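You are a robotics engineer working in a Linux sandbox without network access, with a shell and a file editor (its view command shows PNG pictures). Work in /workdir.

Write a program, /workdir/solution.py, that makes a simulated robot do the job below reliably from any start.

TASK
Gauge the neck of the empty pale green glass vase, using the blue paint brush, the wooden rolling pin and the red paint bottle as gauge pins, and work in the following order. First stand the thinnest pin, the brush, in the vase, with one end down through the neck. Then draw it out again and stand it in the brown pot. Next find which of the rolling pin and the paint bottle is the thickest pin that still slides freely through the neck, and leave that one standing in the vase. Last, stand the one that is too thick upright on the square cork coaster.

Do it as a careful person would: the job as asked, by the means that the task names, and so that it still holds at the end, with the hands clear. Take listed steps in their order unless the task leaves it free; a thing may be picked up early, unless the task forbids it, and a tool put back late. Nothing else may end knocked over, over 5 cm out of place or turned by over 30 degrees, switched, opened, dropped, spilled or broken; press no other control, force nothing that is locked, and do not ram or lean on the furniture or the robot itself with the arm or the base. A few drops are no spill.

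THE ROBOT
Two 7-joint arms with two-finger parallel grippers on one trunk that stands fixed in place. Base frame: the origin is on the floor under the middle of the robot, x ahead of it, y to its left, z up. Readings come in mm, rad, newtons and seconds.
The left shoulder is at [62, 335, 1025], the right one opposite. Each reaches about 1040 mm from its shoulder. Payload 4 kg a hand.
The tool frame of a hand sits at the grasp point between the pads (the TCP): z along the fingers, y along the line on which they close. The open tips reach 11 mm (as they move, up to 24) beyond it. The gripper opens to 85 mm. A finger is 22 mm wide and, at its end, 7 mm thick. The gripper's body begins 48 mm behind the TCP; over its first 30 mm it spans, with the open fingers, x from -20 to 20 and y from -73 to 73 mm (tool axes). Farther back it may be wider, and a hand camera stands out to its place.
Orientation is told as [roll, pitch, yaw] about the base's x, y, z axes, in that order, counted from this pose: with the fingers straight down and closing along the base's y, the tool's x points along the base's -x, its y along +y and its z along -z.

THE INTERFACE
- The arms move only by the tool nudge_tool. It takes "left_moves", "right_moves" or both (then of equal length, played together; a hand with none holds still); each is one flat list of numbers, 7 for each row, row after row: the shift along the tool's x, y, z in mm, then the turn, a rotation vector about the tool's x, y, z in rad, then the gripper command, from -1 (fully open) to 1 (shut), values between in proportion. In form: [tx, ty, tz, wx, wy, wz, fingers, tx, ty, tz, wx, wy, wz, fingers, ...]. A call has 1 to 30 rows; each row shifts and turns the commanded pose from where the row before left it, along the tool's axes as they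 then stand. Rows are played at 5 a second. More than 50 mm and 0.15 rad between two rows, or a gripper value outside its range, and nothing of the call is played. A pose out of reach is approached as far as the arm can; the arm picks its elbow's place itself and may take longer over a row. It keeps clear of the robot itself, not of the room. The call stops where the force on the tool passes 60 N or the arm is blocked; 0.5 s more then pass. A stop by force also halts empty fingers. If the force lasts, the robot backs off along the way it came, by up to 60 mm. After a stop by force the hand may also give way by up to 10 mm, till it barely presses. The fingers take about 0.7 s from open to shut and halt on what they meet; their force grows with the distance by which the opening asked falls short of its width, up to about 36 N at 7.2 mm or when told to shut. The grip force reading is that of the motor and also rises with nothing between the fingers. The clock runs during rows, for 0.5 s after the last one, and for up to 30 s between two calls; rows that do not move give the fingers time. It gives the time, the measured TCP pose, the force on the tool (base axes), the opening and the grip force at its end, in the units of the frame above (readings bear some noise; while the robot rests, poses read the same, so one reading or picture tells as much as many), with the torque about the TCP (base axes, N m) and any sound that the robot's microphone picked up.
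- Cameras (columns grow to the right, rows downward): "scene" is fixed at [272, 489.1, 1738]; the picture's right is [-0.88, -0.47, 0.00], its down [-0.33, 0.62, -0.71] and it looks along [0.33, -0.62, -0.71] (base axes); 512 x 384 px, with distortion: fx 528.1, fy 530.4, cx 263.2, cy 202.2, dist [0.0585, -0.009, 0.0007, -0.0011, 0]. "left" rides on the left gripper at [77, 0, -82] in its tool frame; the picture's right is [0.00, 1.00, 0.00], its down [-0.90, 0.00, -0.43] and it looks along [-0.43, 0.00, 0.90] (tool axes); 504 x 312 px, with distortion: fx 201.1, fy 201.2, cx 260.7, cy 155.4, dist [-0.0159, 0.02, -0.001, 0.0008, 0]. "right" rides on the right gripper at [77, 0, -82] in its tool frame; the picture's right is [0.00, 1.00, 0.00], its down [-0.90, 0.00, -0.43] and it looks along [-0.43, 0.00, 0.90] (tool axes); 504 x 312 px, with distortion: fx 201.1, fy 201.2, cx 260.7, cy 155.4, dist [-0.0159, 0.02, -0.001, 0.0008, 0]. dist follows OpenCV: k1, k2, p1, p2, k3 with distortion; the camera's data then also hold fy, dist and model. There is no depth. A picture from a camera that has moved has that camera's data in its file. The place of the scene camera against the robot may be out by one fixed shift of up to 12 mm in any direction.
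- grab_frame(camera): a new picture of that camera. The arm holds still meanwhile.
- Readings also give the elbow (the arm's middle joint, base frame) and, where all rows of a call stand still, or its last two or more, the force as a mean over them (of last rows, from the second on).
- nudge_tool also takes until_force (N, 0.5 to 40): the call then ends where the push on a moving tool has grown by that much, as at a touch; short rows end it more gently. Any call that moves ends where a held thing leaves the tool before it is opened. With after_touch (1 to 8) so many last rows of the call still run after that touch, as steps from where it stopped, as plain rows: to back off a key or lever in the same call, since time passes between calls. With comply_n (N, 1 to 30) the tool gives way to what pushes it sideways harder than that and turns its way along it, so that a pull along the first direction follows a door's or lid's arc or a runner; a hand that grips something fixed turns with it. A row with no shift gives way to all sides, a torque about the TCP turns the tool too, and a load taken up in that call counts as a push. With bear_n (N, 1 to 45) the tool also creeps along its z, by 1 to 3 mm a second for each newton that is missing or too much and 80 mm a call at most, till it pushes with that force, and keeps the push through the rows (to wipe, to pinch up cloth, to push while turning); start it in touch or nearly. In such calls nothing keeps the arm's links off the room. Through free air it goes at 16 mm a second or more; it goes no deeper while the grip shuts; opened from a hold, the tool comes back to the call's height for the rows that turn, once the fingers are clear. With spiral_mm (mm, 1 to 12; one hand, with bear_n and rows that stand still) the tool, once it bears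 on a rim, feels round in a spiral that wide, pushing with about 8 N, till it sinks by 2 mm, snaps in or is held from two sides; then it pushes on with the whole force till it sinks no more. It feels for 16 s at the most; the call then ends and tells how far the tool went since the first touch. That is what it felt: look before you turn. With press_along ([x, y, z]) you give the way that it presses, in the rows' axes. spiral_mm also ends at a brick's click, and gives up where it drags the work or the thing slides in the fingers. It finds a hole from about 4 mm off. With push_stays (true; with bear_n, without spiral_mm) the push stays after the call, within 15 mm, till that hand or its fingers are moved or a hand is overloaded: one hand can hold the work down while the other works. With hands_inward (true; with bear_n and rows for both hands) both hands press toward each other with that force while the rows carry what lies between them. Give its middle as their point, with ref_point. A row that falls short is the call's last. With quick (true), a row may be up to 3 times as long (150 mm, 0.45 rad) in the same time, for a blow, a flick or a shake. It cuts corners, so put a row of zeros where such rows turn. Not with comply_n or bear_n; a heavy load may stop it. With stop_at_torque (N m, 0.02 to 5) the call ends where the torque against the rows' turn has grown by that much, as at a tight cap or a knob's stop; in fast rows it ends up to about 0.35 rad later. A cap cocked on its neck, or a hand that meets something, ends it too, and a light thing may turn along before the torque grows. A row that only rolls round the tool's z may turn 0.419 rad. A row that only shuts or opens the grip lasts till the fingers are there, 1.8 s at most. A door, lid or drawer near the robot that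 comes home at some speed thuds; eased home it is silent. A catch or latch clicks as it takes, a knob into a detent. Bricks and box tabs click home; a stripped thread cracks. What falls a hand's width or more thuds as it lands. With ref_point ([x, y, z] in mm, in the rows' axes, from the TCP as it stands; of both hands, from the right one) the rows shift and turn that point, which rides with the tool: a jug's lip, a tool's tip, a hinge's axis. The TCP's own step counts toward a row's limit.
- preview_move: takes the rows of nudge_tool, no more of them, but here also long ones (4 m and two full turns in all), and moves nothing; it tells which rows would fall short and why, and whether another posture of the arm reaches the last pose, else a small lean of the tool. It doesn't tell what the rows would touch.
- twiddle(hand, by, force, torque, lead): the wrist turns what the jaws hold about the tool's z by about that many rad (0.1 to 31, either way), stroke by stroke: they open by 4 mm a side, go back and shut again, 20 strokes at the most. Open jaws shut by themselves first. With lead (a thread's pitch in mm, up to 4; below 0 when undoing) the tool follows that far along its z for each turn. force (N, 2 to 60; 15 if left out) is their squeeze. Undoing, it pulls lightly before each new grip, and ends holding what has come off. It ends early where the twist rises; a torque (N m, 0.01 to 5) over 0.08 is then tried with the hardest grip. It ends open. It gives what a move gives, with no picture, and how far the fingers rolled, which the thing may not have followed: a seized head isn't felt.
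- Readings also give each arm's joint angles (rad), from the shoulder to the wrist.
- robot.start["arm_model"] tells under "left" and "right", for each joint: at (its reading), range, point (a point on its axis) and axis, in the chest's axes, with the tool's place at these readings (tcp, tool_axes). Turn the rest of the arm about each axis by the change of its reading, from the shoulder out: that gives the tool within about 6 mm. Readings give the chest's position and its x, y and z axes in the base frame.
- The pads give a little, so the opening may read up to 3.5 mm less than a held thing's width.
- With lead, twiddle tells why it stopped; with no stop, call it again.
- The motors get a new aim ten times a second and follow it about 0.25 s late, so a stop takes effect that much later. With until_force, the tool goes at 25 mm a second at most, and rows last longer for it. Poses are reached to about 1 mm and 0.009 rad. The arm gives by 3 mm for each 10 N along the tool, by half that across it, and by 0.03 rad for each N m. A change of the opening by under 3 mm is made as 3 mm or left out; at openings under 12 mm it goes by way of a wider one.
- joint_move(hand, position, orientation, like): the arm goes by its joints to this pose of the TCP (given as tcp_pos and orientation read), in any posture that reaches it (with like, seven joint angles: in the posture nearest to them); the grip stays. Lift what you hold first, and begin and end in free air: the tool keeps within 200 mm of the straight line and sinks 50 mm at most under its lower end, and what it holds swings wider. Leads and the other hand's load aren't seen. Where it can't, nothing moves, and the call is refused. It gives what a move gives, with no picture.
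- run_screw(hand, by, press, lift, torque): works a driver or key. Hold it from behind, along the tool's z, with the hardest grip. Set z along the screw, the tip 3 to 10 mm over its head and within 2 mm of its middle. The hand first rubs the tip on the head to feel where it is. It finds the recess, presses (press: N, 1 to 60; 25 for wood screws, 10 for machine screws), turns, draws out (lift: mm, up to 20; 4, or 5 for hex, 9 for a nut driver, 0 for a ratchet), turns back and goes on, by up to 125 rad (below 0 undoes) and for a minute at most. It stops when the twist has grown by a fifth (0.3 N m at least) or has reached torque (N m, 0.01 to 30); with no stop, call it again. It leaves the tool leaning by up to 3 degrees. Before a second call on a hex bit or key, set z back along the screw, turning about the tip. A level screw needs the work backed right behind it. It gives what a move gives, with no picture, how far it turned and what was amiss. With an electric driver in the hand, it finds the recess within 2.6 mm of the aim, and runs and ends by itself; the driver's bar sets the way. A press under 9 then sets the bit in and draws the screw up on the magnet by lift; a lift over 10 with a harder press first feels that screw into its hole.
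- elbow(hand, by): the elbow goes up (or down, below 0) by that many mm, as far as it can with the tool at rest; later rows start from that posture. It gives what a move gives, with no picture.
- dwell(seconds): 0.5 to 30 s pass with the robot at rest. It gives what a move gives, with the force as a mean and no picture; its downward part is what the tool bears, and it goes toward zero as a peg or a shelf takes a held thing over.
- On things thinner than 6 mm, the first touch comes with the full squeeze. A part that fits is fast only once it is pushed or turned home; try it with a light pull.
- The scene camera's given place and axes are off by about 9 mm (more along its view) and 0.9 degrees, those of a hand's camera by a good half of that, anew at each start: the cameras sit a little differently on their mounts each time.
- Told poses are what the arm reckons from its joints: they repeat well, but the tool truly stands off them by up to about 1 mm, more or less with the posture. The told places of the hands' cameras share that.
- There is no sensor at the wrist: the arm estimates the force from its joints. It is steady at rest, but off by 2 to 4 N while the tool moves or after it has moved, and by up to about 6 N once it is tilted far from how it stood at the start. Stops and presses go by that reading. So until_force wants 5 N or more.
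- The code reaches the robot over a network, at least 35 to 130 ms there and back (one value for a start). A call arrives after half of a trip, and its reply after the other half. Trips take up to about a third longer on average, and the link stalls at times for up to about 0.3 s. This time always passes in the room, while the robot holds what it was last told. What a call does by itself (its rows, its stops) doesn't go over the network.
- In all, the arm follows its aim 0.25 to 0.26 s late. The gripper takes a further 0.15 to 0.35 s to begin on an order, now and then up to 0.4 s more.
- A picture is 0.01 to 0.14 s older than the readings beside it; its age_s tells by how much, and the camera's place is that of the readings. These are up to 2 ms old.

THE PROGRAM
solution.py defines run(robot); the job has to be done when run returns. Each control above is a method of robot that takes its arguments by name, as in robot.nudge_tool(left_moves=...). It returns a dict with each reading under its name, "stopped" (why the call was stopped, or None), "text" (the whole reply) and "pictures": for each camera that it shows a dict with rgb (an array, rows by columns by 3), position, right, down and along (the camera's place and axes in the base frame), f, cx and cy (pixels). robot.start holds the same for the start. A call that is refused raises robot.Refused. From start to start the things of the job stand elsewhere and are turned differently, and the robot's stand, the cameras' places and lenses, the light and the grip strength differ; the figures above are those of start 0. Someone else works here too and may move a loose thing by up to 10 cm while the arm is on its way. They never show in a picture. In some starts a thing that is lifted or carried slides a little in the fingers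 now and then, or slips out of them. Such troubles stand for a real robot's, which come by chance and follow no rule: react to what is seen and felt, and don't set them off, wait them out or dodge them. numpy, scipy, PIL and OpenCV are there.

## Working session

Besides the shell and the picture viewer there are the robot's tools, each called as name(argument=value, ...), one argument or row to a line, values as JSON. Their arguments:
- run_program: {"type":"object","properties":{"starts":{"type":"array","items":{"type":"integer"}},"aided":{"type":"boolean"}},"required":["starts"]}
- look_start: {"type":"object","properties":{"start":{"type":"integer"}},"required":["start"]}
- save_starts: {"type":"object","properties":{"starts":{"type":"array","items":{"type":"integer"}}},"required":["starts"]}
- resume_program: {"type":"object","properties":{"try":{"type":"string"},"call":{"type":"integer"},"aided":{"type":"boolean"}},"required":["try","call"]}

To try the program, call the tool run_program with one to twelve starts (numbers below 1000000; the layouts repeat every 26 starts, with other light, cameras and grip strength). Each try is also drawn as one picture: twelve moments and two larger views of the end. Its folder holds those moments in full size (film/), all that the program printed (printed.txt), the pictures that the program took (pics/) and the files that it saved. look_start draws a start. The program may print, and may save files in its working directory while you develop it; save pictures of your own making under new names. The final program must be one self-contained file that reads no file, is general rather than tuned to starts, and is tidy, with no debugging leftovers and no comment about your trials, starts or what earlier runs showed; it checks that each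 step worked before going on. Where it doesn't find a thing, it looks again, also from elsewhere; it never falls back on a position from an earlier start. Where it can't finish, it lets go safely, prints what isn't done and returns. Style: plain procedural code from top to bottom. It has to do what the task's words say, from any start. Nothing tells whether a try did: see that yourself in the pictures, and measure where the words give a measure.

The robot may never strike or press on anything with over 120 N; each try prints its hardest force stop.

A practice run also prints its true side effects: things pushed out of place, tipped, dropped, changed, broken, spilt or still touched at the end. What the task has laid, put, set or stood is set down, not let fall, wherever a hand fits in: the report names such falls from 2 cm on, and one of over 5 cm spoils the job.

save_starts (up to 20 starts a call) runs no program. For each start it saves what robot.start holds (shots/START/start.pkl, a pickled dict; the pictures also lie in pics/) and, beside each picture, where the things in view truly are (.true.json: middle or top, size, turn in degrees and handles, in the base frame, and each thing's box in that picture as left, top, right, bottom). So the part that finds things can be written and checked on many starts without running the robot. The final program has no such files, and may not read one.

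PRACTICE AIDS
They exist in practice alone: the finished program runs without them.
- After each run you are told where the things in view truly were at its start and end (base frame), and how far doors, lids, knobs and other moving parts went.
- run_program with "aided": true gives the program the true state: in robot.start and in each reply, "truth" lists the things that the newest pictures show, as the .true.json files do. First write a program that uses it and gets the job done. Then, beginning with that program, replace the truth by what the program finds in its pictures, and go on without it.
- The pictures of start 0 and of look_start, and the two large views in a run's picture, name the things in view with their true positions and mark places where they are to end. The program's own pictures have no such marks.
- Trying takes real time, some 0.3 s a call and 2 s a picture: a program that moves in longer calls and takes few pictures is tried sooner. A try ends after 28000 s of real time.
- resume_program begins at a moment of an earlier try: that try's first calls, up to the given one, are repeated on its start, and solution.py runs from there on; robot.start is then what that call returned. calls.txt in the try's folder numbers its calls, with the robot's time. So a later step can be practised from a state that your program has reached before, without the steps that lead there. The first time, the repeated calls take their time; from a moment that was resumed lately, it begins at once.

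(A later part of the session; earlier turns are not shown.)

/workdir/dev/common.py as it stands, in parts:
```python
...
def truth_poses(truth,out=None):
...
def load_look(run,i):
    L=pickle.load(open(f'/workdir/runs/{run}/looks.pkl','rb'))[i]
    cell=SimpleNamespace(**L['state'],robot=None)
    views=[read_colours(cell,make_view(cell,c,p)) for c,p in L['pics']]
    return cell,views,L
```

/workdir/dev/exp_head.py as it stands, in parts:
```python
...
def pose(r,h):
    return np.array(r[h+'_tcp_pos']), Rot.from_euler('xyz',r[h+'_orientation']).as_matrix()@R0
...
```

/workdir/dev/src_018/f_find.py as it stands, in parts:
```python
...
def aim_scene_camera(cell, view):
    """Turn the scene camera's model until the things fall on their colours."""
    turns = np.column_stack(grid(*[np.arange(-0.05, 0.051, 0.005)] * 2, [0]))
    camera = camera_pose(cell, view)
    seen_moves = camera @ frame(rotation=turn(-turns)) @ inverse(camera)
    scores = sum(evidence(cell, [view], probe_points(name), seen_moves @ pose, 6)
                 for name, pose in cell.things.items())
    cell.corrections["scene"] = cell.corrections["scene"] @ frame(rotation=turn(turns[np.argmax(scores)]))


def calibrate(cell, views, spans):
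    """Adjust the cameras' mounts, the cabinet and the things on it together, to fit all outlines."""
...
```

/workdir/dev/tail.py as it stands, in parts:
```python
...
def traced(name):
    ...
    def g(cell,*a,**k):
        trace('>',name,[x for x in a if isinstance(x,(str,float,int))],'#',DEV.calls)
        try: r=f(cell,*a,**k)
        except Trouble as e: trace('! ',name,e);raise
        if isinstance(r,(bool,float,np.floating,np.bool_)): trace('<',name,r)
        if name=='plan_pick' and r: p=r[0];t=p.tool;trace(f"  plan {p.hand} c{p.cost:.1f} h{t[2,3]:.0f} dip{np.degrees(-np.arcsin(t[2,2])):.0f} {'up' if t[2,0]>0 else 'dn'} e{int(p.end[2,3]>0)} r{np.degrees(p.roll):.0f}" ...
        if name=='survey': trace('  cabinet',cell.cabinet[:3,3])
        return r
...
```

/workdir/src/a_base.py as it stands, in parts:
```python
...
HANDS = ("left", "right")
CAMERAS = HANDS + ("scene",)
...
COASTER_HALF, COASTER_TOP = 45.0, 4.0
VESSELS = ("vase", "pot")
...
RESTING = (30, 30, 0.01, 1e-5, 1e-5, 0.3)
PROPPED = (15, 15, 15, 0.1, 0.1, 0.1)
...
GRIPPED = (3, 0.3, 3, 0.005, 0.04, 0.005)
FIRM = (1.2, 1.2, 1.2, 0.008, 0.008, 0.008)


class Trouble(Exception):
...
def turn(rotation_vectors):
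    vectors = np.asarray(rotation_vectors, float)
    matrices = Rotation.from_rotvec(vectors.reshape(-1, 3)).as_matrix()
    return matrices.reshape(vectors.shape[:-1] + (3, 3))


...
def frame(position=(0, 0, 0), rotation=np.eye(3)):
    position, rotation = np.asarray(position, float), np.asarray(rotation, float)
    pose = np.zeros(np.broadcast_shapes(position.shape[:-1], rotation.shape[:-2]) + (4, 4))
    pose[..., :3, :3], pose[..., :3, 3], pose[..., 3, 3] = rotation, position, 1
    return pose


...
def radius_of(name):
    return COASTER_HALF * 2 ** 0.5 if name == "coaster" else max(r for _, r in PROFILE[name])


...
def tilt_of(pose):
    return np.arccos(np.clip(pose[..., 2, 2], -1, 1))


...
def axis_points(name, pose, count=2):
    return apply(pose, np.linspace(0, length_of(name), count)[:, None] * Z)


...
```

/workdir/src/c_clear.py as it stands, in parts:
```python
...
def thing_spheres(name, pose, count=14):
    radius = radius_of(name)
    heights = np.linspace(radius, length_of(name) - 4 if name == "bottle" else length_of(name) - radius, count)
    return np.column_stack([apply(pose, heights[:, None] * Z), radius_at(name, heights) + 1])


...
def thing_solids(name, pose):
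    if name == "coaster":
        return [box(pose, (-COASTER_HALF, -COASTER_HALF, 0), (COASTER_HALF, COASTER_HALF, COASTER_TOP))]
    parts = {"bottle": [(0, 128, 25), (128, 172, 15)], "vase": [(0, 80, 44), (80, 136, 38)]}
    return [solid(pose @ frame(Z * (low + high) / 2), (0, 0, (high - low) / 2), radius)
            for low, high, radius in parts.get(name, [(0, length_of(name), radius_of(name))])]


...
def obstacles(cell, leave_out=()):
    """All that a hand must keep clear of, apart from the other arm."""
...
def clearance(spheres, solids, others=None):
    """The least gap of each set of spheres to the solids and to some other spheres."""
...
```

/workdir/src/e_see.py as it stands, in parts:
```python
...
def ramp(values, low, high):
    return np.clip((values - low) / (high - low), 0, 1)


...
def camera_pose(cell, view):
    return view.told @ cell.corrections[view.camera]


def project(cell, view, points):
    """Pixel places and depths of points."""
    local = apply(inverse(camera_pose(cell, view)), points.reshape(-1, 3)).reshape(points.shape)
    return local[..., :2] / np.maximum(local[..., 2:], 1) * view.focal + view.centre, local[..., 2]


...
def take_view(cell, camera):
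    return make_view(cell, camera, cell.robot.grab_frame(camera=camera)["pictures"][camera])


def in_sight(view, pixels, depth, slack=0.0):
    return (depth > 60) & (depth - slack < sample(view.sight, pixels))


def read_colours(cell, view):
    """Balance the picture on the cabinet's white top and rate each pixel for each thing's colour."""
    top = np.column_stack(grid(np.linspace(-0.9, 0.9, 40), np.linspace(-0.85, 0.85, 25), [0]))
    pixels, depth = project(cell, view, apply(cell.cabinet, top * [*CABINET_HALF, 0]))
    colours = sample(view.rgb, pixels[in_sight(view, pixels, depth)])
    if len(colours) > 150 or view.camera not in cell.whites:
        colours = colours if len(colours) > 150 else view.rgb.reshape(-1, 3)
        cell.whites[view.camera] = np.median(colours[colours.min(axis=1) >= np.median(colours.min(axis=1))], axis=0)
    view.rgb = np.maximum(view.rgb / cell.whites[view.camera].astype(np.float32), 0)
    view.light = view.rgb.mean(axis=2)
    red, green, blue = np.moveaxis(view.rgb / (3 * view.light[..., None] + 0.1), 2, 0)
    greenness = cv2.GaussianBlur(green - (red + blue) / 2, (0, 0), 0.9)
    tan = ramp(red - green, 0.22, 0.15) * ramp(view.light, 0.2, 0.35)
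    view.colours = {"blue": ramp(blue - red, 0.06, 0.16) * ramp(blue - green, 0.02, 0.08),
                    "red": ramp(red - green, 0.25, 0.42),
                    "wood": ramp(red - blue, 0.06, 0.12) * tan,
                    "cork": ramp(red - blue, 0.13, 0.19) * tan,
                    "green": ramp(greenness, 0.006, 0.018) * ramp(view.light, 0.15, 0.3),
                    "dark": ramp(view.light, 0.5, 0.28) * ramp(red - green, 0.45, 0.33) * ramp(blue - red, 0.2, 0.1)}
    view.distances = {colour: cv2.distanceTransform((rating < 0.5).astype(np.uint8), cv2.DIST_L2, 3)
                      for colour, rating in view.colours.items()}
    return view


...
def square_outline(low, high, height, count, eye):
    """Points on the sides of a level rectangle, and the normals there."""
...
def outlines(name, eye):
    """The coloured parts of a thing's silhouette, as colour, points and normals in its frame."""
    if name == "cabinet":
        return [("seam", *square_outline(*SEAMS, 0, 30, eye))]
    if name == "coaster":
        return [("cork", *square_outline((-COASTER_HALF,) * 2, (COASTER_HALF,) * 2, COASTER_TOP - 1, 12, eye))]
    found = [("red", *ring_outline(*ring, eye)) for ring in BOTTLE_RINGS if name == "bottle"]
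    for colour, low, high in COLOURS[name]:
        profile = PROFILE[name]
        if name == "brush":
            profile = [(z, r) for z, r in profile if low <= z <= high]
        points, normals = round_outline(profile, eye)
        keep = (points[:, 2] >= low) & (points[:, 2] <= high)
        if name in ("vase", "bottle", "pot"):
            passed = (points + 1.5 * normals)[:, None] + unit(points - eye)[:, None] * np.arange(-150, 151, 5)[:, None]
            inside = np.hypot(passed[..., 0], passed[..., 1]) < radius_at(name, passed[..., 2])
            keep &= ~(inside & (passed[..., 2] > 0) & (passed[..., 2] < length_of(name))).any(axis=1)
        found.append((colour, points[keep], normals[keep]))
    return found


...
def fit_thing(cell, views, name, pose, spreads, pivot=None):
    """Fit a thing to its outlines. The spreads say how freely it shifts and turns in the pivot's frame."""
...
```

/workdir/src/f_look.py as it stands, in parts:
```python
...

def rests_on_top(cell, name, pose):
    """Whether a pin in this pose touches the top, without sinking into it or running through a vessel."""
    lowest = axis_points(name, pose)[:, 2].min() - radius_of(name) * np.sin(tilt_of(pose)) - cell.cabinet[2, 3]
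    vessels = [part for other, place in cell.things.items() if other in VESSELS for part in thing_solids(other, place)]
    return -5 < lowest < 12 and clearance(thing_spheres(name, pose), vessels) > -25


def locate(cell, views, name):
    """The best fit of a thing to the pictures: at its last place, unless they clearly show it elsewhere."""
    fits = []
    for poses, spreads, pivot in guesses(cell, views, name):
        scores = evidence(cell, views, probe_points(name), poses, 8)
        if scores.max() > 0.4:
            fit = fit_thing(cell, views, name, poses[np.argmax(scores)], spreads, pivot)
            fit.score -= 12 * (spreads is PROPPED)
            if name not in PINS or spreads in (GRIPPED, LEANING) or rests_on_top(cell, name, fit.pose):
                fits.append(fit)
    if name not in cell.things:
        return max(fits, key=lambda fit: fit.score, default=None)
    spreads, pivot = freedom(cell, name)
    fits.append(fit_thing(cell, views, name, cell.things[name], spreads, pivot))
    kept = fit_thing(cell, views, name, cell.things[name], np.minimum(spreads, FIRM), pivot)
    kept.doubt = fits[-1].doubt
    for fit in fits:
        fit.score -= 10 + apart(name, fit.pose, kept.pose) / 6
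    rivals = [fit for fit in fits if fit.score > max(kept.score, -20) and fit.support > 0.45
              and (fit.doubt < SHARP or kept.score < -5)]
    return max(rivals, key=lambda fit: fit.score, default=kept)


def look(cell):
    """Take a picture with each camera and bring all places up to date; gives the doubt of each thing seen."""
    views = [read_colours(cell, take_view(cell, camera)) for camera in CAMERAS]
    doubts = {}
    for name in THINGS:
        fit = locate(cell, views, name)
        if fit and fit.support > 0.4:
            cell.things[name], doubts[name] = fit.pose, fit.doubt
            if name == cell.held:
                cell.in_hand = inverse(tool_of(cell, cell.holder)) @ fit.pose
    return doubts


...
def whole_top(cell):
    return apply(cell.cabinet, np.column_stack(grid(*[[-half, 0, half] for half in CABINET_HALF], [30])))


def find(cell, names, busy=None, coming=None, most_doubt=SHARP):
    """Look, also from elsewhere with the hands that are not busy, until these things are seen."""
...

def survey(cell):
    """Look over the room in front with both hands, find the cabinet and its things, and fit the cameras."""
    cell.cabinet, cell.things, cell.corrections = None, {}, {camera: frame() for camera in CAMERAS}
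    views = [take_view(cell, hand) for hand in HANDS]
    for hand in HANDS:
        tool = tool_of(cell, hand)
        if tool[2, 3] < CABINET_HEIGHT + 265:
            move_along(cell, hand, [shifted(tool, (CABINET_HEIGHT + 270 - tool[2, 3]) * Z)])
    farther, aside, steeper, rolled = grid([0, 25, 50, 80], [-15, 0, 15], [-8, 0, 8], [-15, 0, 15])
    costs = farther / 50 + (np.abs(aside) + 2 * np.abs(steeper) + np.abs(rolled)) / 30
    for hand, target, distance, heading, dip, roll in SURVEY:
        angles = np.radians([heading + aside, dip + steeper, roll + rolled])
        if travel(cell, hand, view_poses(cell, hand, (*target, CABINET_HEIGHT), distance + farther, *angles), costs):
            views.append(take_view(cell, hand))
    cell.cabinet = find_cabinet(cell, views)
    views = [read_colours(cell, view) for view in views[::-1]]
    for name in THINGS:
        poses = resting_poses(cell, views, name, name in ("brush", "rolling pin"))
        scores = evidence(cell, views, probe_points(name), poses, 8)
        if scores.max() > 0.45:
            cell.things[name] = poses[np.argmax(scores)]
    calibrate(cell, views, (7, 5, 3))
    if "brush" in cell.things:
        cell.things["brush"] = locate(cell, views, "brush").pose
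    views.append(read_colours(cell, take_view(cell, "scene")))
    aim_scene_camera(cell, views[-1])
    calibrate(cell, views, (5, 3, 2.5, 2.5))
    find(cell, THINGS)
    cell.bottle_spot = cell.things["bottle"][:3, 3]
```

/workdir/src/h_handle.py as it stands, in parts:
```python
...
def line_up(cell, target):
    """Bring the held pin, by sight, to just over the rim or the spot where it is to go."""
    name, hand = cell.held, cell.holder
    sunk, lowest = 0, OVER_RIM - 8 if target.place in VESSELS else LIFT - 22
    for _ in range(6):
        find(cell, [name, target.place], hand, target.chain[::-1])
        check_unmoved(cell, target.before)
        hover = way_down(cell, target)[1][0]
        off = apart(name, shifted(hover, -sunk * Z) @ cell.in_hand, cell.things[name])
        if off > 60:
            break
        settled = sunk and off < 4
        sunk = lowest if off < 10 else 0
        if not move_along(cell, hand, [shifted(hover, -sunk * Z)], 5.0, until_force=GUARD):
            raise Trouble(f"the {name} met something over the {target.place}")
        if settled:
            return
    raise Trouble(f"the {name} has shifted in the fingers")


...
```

View /workdir/dev/v.png

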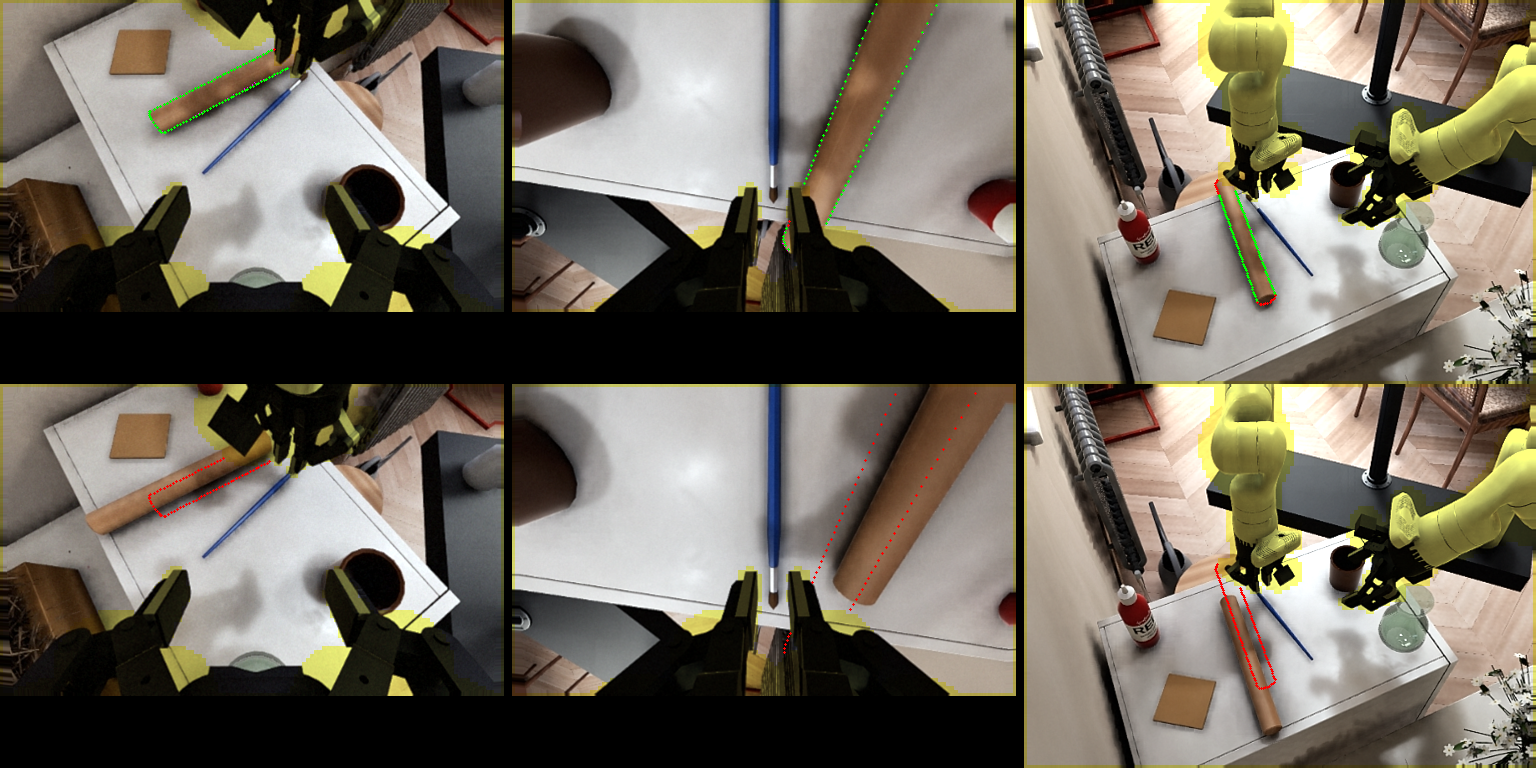

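```bash
cd /workdir && cp -r src dev/src_019 && python - <<'P'
def sub(p,a,b):
    s=open(p).read();assert s.count(a)==1,(p,a,s.count(a));open(p,'w').write(s.replace(a,b))
# coaster in shadow
sub('src/e_see.py','''    tan = ramp(red - green, 0.22, 0.15) * ramp(view.light, 0.2, 0.35)
''','''    dull = ramp(red - green, 0.22, 0.15)
    tan = dull * ramp(view.light, 0.2, 0.35)
''')
sub('src/e_see.py','''                    "cork": ramp(red - blue, 0.13, 0.19) * tan,
''','''                    "cork": ramp(red - blue, 0.13, 0.19) * tan,
                    "shaded cork": ramp(red - blue, 0.09, 0.15) * dull * ramp(view.light, 0.07, 0.13),
''')
sub('src/e_see.py','''        return [("cork", *square_outline((-COASTER_HALF,) * 2, (COASTER_HALF,) * 2, COASTER_TOP - 1, 12, eye))]
''','''        corner = np.full(2, COASTER_HALF)
        return [("shaded cork", *square_outline(-corner, corner, COASTER_TOP - 1, 12, eye))]
''')
sub('src/h_handle.py','''        find(cell, [name, target.place], hand, target.chain[::-1])
''','''        find(cell, [name] if sunk else [name, target.place], hand, target.chain[::-1])
''')
# propped pins
sub('src/f_look.py','''def rests_on_top(cell, name, pose):
    """Whether a pin in this pose touches the top, without sinking into it or running through a vessel."""
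    lowest = axis_points(name, pose)[:, 2].min() - radius_of(name) * np.sin(tilt_of(pose)) - cell.cabinet[2, 3]
    vessels = [part for other, place in cell.things.items() if other in VESSELS for part in thing_solids(other, place)]
    return -5 < lowest < 12 and clearance(thing_spheres(name, pose), vessels) > -25
''','''def can_rest(cell, name, pose, propped):
    """Whether a pin in this pose touches the top, and a prop if it needs one, without running through a vessel."""
    lowest = axis_points(name, pose)[:, 2].min() - radius_of(name) * np.sin(tilt_of(pose)) - cell.cabinet[2, 3]
    spheres = thing_spheres(name, pose, 40)
    vessels = [part for other, place in cell.things.items() if other in VESSELS for part in thing_solids(other, place)]
    if propped and clearance(spheres, obstacles(cell, ("cabinet", name))) > 8:
        return False
    return -5 < lowest < 12 and clearance(spheres, vessels) > -25
''')
sub('src/f_look.py','''or rests_on_top(cell, name, fit.pose):''','''or can_rest(cell, name, fit.pose, spreads is PROPPED):''')
# scene camera
sub('src/f_look.py','''    """Take a picture with each camera and bring all places up to date; gives the doubt of each thing seen."""
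    views = [read_colours(cell, take_view(cell, camera)) for camera in CAMERAS]
''','''    """Take a picture with each fitted camera and bring all places up to date; gives the doubt of each thing seen."""
    views = [read_colours(cell, take_view(cell, camera)) for camera in cell.corrections]
''')
sub('src/f_look.py','''def survey(cell):
''','''def fit_scene_camera(cell, views, scenes):
    """Fit the scene camera to its picture that the arms hide least; do without it unless the things agree there."""
    points = np.vstack([whole_top(cell)] + [axis_points(name, pose, 5) for name, pose in cell.things.items()])
    scene = max(scenes[::-1], key=lambda view: in_sight(view, *project(cell, view, points)).sum())
    aim_scene_camera(cell, read_colours(cell, scene))
    calibrate(cell, views + [scene], (5, 3, 2.5, 2.5))
    if sum(fit_thing(cell, [scene], name, pose, FIRM).support > 0.45 for name, pose in cell.things.items()) < 3:
        del cell.corrections["scene"]


def survey(cell):
''')
sub('src/f_look.py','''    views = [take_view(cell, hand) for hand in HANDS]
    for hand in HANDS:
''','''    views, scenes = [take_view(cell, hand) for hand in HANDS], [take_view(cell, "scene")]
    for hand in HANDS:
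''')
sub('src/f_look.py','''            views.append(take_view(cell, hand))
''','''            views.append(take_view(cell, hand))
            scenes.append(take_view(cell, "scene"))
''')
sub('src/f_look.py','''    views.append(read_colours(cell, take_view(cell, "scene")))
    aim_scene_camera(cell, views[-1])
    calibrate(cell, views, (5, 3, 2.5, 2.5))
''','''    fit_scene_camera(cell, views, scenes)
''')
sub('src/f_find.py','np.arange(-0.05, 0.051, 0.005)','np.arange(-0.07, 0.071, 0.005)')
P
cat > dev/t22.py <<'P'
exec(open('/workdir/dev/common.py').read())
for r in sorted(glob.glob('runs/01[789]_start*')):
    try: cell,views,L=load_look(r[5:],0 if '48' not in r else 2)
    except IndexError: continue
    s=[fit_thing(cell,views[2:],n,p,FIRM).support for n,p in cell.things.items()]
    bad=[]
    for ang in ([.02,0,0],[0,.012,0]):
        c=SimpleNamespace(**vars(cell));c.corrections=dict(cell.corrections);c.corrections['scene']=c.corrections['scene']@frame(rotation=turn(ang))
        bad.append(sum(fit_thing(c,views[2:],n,p,FIRM).support>0.45 for n,p in cell.things.items()))
    T=truth_poses(list(L['truth'].values()))
    f=fit_thing(cell,views,'coaster',cell.things['coaster'],RESTING)
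    print(r[5:],np.array(s),bad,camera_pose(cell,views[2])[:3,3].round(),(f.pose[:2,3]-cell.things['coaster'][:2,3]).round(1),'%.2f'%f.support)
for i in (42,43,44,45,50,57,100,101,102,103):
    cell,views,L=load_look('019_start57',i);f=locate(cell,views,'coaster');print(i,f.pose[:3,3],'%.2f %.1f'%(f.support,f.doubt))
for r,i in (('019_start58',12),('019_start59',16),('019_start59',18)):
    cell,views,L=load_look(r,i);f=locate(cell,views,'rolling pin');print(r,i,axis_points('rolling pin',f.pose).ravel(),'%.2f %.1f'%(f.support,f.doubt),axis_points('rolling pin',cell.things['rolling pin']).ravel())
P
python dev/t22.py
```

```text
017_start15 [0.83 0.96 1.   0.97 0.95 0.99] [np.int64(3), np.int64(5)] [ 670.  548. 1640.] [ 0.1 -0. ] 1.00
017_start17 [0.94 1.   1.   0.82 0.92 0.95] [np.int64(3), np.int64(5)] [1046.  208. 1683.] [0.1 0.3] 1.00
017_start22 [0.83 1.   1.   0.53 0.91 0.96] [np.int64(1), np.int64(4)] [1052.  179. 1723.] [ 0.5 -0. ] 1.00
017_start23 [0.93 0.97 0.98 0.88 1.   0.98] [np.int64(2), np.int64(5)] [1031.  411. 1756.] [ 0.5 -0. ] 0.99
017_start24 [0.81 0.86 1.   0.93 0.95 0.73] [np.int64(1), np.int64(5)] [ 531.  574. 1618.] [0.3 0.1] 0.99
017_start26 [0.86 1.   0.94 0.84 0.96 0.99] [np.int64(1), np.int64(3)] [ 468.  618. 1645.] [0.  0.2] 0.97
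017_start27 [0.94 0.97 1.   0.81 0.87 0.94] [np.int64(2), np.int64(5)] [1054.  224. 1707.] [0.2 0.1] 1.00
017_start28 [0.81 0.99 1.   0.85 0.92 0.94] [np.int64(2), np.int64(4)] [1092.  342. 1703.] [ 0.3 -0.2] 1.00
017_start29 [0.89 0.99 1.   0.87 0.96 0.92] [np.int64(3), np.int64(4)] [ 505.  731. 1577.] [-0.   0.2] 0.99
017_start30 [0.93 0.79 1.   0.9  0.98 0.95] [np.int64(2), np.int64(4)] [ 662.  527. 1679.] [-0.1  0.1] 0.97
017_start31 [0.86 0.98 0.98 0.67 0.93 0.98] [np.int64(2), np.int64(3)] [ 940.  397. 1814.] [ 0.4 -0.1] 0.99
018_start32 [1.   0.99 1.   0.74 0.92 0.96] [np.int64(2), np.int64(4)] [ 953.  448. 1737.] [ 0.6 -0.4] 0.98
018_start34 [0.62 0.23 0.85 0.94 0.96 0.96] [np.int64(1), np.int64(3)] [ 268. -682. 1510.] [0.7 0.1] 0.94
018_start35 [0.7  0.87 0.96 0.95 0.93 0.99] [np.int64(3), np.int64(3)] [ 525.  679. 1643.] [0.7 0.2] 0.99
018_start36 [0.9  0.96 1.   0.81 0.88 0.89] [np.int64(2), np.int64(3)] [ 868.  448. 1802.] [ 0.2 -0. ] 0.99
018_start37 [0.96 1.   1.   0.74 0.93 0.99] [np.int64(2), np.int64(3)] [ 639.  494. 1802.] [0.3 0. ] 0.99
018_start38 [0.9  0.96 1.   0.9  0.93 0.94] [np.int64(3), np.int64(6)] [ 803.  575. 1586.] [0.5 0.1] 1.00
018_start39 [0.78 1.   1.   0.65 0.97 0.98] [np.int64(0), np.int64(3)] [ 519.  441. 1787.] [0.4 0.1] 1.00
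018_start40 [0.96 0.99 1.   0.79 0.98 0.99] [np.int64(2), np.int64(4)] [ 722.  545. 1774.] [0. 0.] 0.99
018_start41 [1.   1.   1.   0.96 1.   0.96] [np.int64(2), np.int64(4)] [ 354. -685. 1506.] [0.2 0.5] 0.99
018_start42 [0.97 0.98 1.   0.91 0.92 0.98] [np.int64(2), np.int64(4)] [ 713.  533. 1735.] [0.3 0.2] 1.00
018_start43 [0.82 0.   0.85 0.91 1.   0.98] [np.int64(2), np.int64(4)] [ 232. -622. 1571.] [-0.2  0.1] 1.00
018_start46 [0.89 0.98 1.   0.93 0.93 0.47] [np.int64(0), np.int64(2)] [ 184.  928. 1791.] [0.2 0.1] 0.99
019_start47 [0.93 0.97 1.   0.69 0.78 1.  ] [np.int64(2), np.int64(5)] [ 945.  347. 1808.] [ 0.6 -0.2] 0.99
019_start48 [0.26 0.11 0.   0.   0.67 0.  ] [np.int64(0), np.int64(0)] [ 214.  605. 1525.] [-11.1 -11.7] 0.32
019_start49 [0.   0.88 1.   0.97 0.96 0.93] [np.int64(0), np.int64(2)] [ 284.  595. 1696.] [0.1 0.1] 0.99
019_start50 [0.89 0.15 1.   0.93 0.96 0.69] [np.int64(1), np.int64(4)] [ 299.  477. 1639.] [-0.1  0.2] 0.99
019_start52 [1.   0.93 0.62 0.9  0.99 0.91] [np.int64(2), np.int64(4)] [ 253. -774. 1553.] [0.2 0.5] 0.94
019_start53 [0.93 0.98 1.   0.71 0.76 0.98] [np.int64(2), np.int64(5)] [1072.  147. 1753.] [ 0.3 -0. ] 1.00
019_start54 [0.89 0.98 1.   0.87 0.8  0.93] [np.int64(1), np.int64(5)] [1037.  369. 1686.] [-0.1 -0.4] 1.00
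019_start55 [0.92 0.99 1.   0.75 0.97 0.91] [np.int64(1), np.int64(4)] [ 576.  638. 1680.] [0.1 0. ] 1.00
019_start56 [0.77 0.85 1.   0.96 0.84 0.87] [np.int64(3), np.int64(3)] [ 703.  675. 1492.] [-0.   0.1] 1.00
019_start57 [0.69 1.   0.98 0.69 0.91 0.8 ] [np.int64(2), np.int64(3)] [1099.  291. 1798.] [0.6 0.2] 0.97
019_start58 [1.   0.96 1.   0.79 0.94 1.  ] [np.int64(2), np.int64(5)] [ 897.  508. 1729.] [ 0.6 -0.1] 0.98
019_start59 [0.89 1.   1.   0.67 0.74 0.93] [np.int64(2), np.int64(5)] [1096.   82. 1728.] [0.4 0.2] 0.99
42 [931.21 -66.39 926.85] 0.91 0.5
43 [931.18 -66.27 926.85] 0.89 0.6
44 [931.38 -66.22 926.85] 0.91 0.5
45 [931.25 -66.2  926.85] 0.90 0.5
50 [931.23 -66.48 926.85] 0.89 0.6
57 [931.22 -66.47 926.85] 0.86 0.6
100 [931.1  -66.48 926.85] 0.89 0.5
101 [931.17 -66.49 926.85] 0.81 0.6
102 [931.44 -67.26 926.85] 0.87 0.3
103 [930.85 -67.34 926.85] 0.93 0.5
019_start58 12 [679.24 -95.8  946.37 877.58 101.84 946.37] 0.71 0.6 [679.25 -96.36 946.37 877.16 101.71 946.37]
019_start59 16 [ 680.52 -168.89  946.89  879.36   28.21  950.75] 0.77 1.3 [ 680.69 -168.97  947.05  879.49   28.15  951.81]
019_start59 18 [ 677.44 -170.54  941.13  877.59   24.11  962.35] 0.64 1.3 [ 680.52 -168.87  947.06  879.19   28.43  949.18]
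```

```bash
cd /workdir && python - <<'P'
def sub(p,a,b):
    s=open(p).read();assert s.count(a)==1,(p,a,s.count(a));open(p,'w').write(s.replace(a,b))
sub('src/f_look.py','name, pose, FIRM).support > 0.45','name, pose, FIXED).support > 0.45')
sub('src/a_base.py','''FIRM = (1.2, 1.2, 1.2, 0.008, 0.008, 0.008)
''','''FIRM = (1.2, 1.2, 1.2, 0.008, 0.008, 0.008)
FIXED = (0.01, 0.01, 0.01, 1e-5, 1e-5, 1e-5)
''')
P
sed -i 's/FIRM/FIXED/g; /^for i in (42/,$d' dev/t22.py; python dev/t22.py | sed 's/np.int64//g' | cut -c1-62; awk 'length>120' src/*.py; sed -i "s/if name=='survey': trace('  cabinet',cell.cabinet\[:3,3\])/if name=='survey': trace('  cabinet',cell.cabinet[:3,3],list(cell.corrections))/" dev/tail.py; ./build.sh dev/tail.py
```

```text
017_start15 [0.81 0.97 1.   0.97 0.95 0.96] [(0), (0)] [ 670. 
017_start17 [0.94 0.99 1.   0.84 0.92 0.95] [(0), (1)] [1046. 
017_start22 [0.83 1.   1.   0.54 0.94 0.95] [(0), (1)] [1052. 
017_start23 [0.93 0.97 1.   0.87 1.   0.97] [(2), (0)] [1031. 
017_start24 [0.81 0.86 0.98 0.91 0.95 0.74] [(0), (0)] [ 531. 
017_start26 [0.84 1.   0.94 0.87 0.96 1.  ] [(0), (0)] [ 468. 
017_start27 [0.94 0.96 1.   0.82 0.87 0.94] [(0), (0)] [1054. 
017_start28 [0.81 0.99 1.   0.85 0.92 0.94] [(1), (1)] [1092. 
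017_start29 [0.87 0.99 1.   0.87 0.96 0.92] [(0), (0)] [ 505. 
017_start30 [0.92 0.77 1.   0.9  0.97 0.96] [(0), (0)] [ 662. 
017_start31 [0.86 0.98 0.96 0.67 0.93 0.98] [(1), (0)] [ 940. 
018_start32 [1.   0.99 0.98 0.77 0.92 0.97] [(0), (0)] [ 953. 
018_start34 [0.62 0.2  0.85 0.94 0.96 0.96] [(1), (1)] [ 268. 
018_start35 [0.68 0.88 0.96 0.95 0.93 0.99] [(1), (0)] [ 525. 
018_start36 [0.9  0.96 1.   0.81 0.88 0.88] [(0), (0)] [ 868. 
018_start37 [0.96 1.   1.   0.75 0.92 0.97] [(0), (0)] [ 639. 
018_start38 [0.9  0.96 1.   0.9  0.93 0.9 ] [(0), (0)] [ 803. 
018_start39 [0.78 1.   1.   0.64 0.95 1.  ] [(0), (0)] [ 519. 
018_start40 [0.96 0.99 1.   0.79 0.98 0.99] [(0), (0)] [ 722. 
018_start41 [1.   0.84 1.   0.96 1.   0.97] [(0), (0)] [ 354. 
018_start42 [0.96 0.96 1.   0.9  0.92 0.95] [(0), (0)] [ 713. 
018_start43 [0.82 0.   0.85 0.88 1.   0.96] [(1), (1)] [ 232. 
018_start46 [0.89 0.98 1.   0.93 0.9  0.55] [(0), (0)] [ 184. 
019_start47 [0.93 0.99 1.   0.69 0.78 0.99] [(1), (0)] [ 945. 
019_start48 [0.29 0.09 0.   0.   0.   0.  ] [(0), (0)] [ 214. 
019_start49 [0.   0.85 1.   0.97 0.96 0.95] [(0), (1)] [ 284. 
019_start50 [0.88 0.15 1.   0.93 0.96 0.71] [(0), (2)] [ 299. 
019_start52 [1.   0.93 0.62 0.9  0.99 0.86] [(1), (0)] [ 253. 
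019_start53 [0.93 0.98 1.   0.68 0.76 0.99] [(0), (0)] [1072. 
019_start54 [0.87 0.98 1.   0.88 0.77 0.94] [(0), (2)] [1037. 
019_start55 [0.92 1.   1.   0.75 0.97 0.91] [(0), (0)] [ 576. 
019_start56 [0.77 0.87 1.   0.96 0.84 0.88] [(0), (0)] [ 703. 
019_start57 [0.69 1.   0.96 0.69 0.91 0.8 ] [(0), (0)] [1099. 
019_start58 [1.   0.96 1.   0.79 0.94 0.98] [(0), (0)] [ 897. 
019_start59 [0.88 0.97 1.   0.69 0.74 0.93] [(0), (0)] [1096. 
```

```bash
cd /workdir && sed -i 's/cell.things.items()) < 3:/cell.things.items()) < 4:/' src/f_look.py && ./build.sh dev/tail.py
```

```text
(no output)
```

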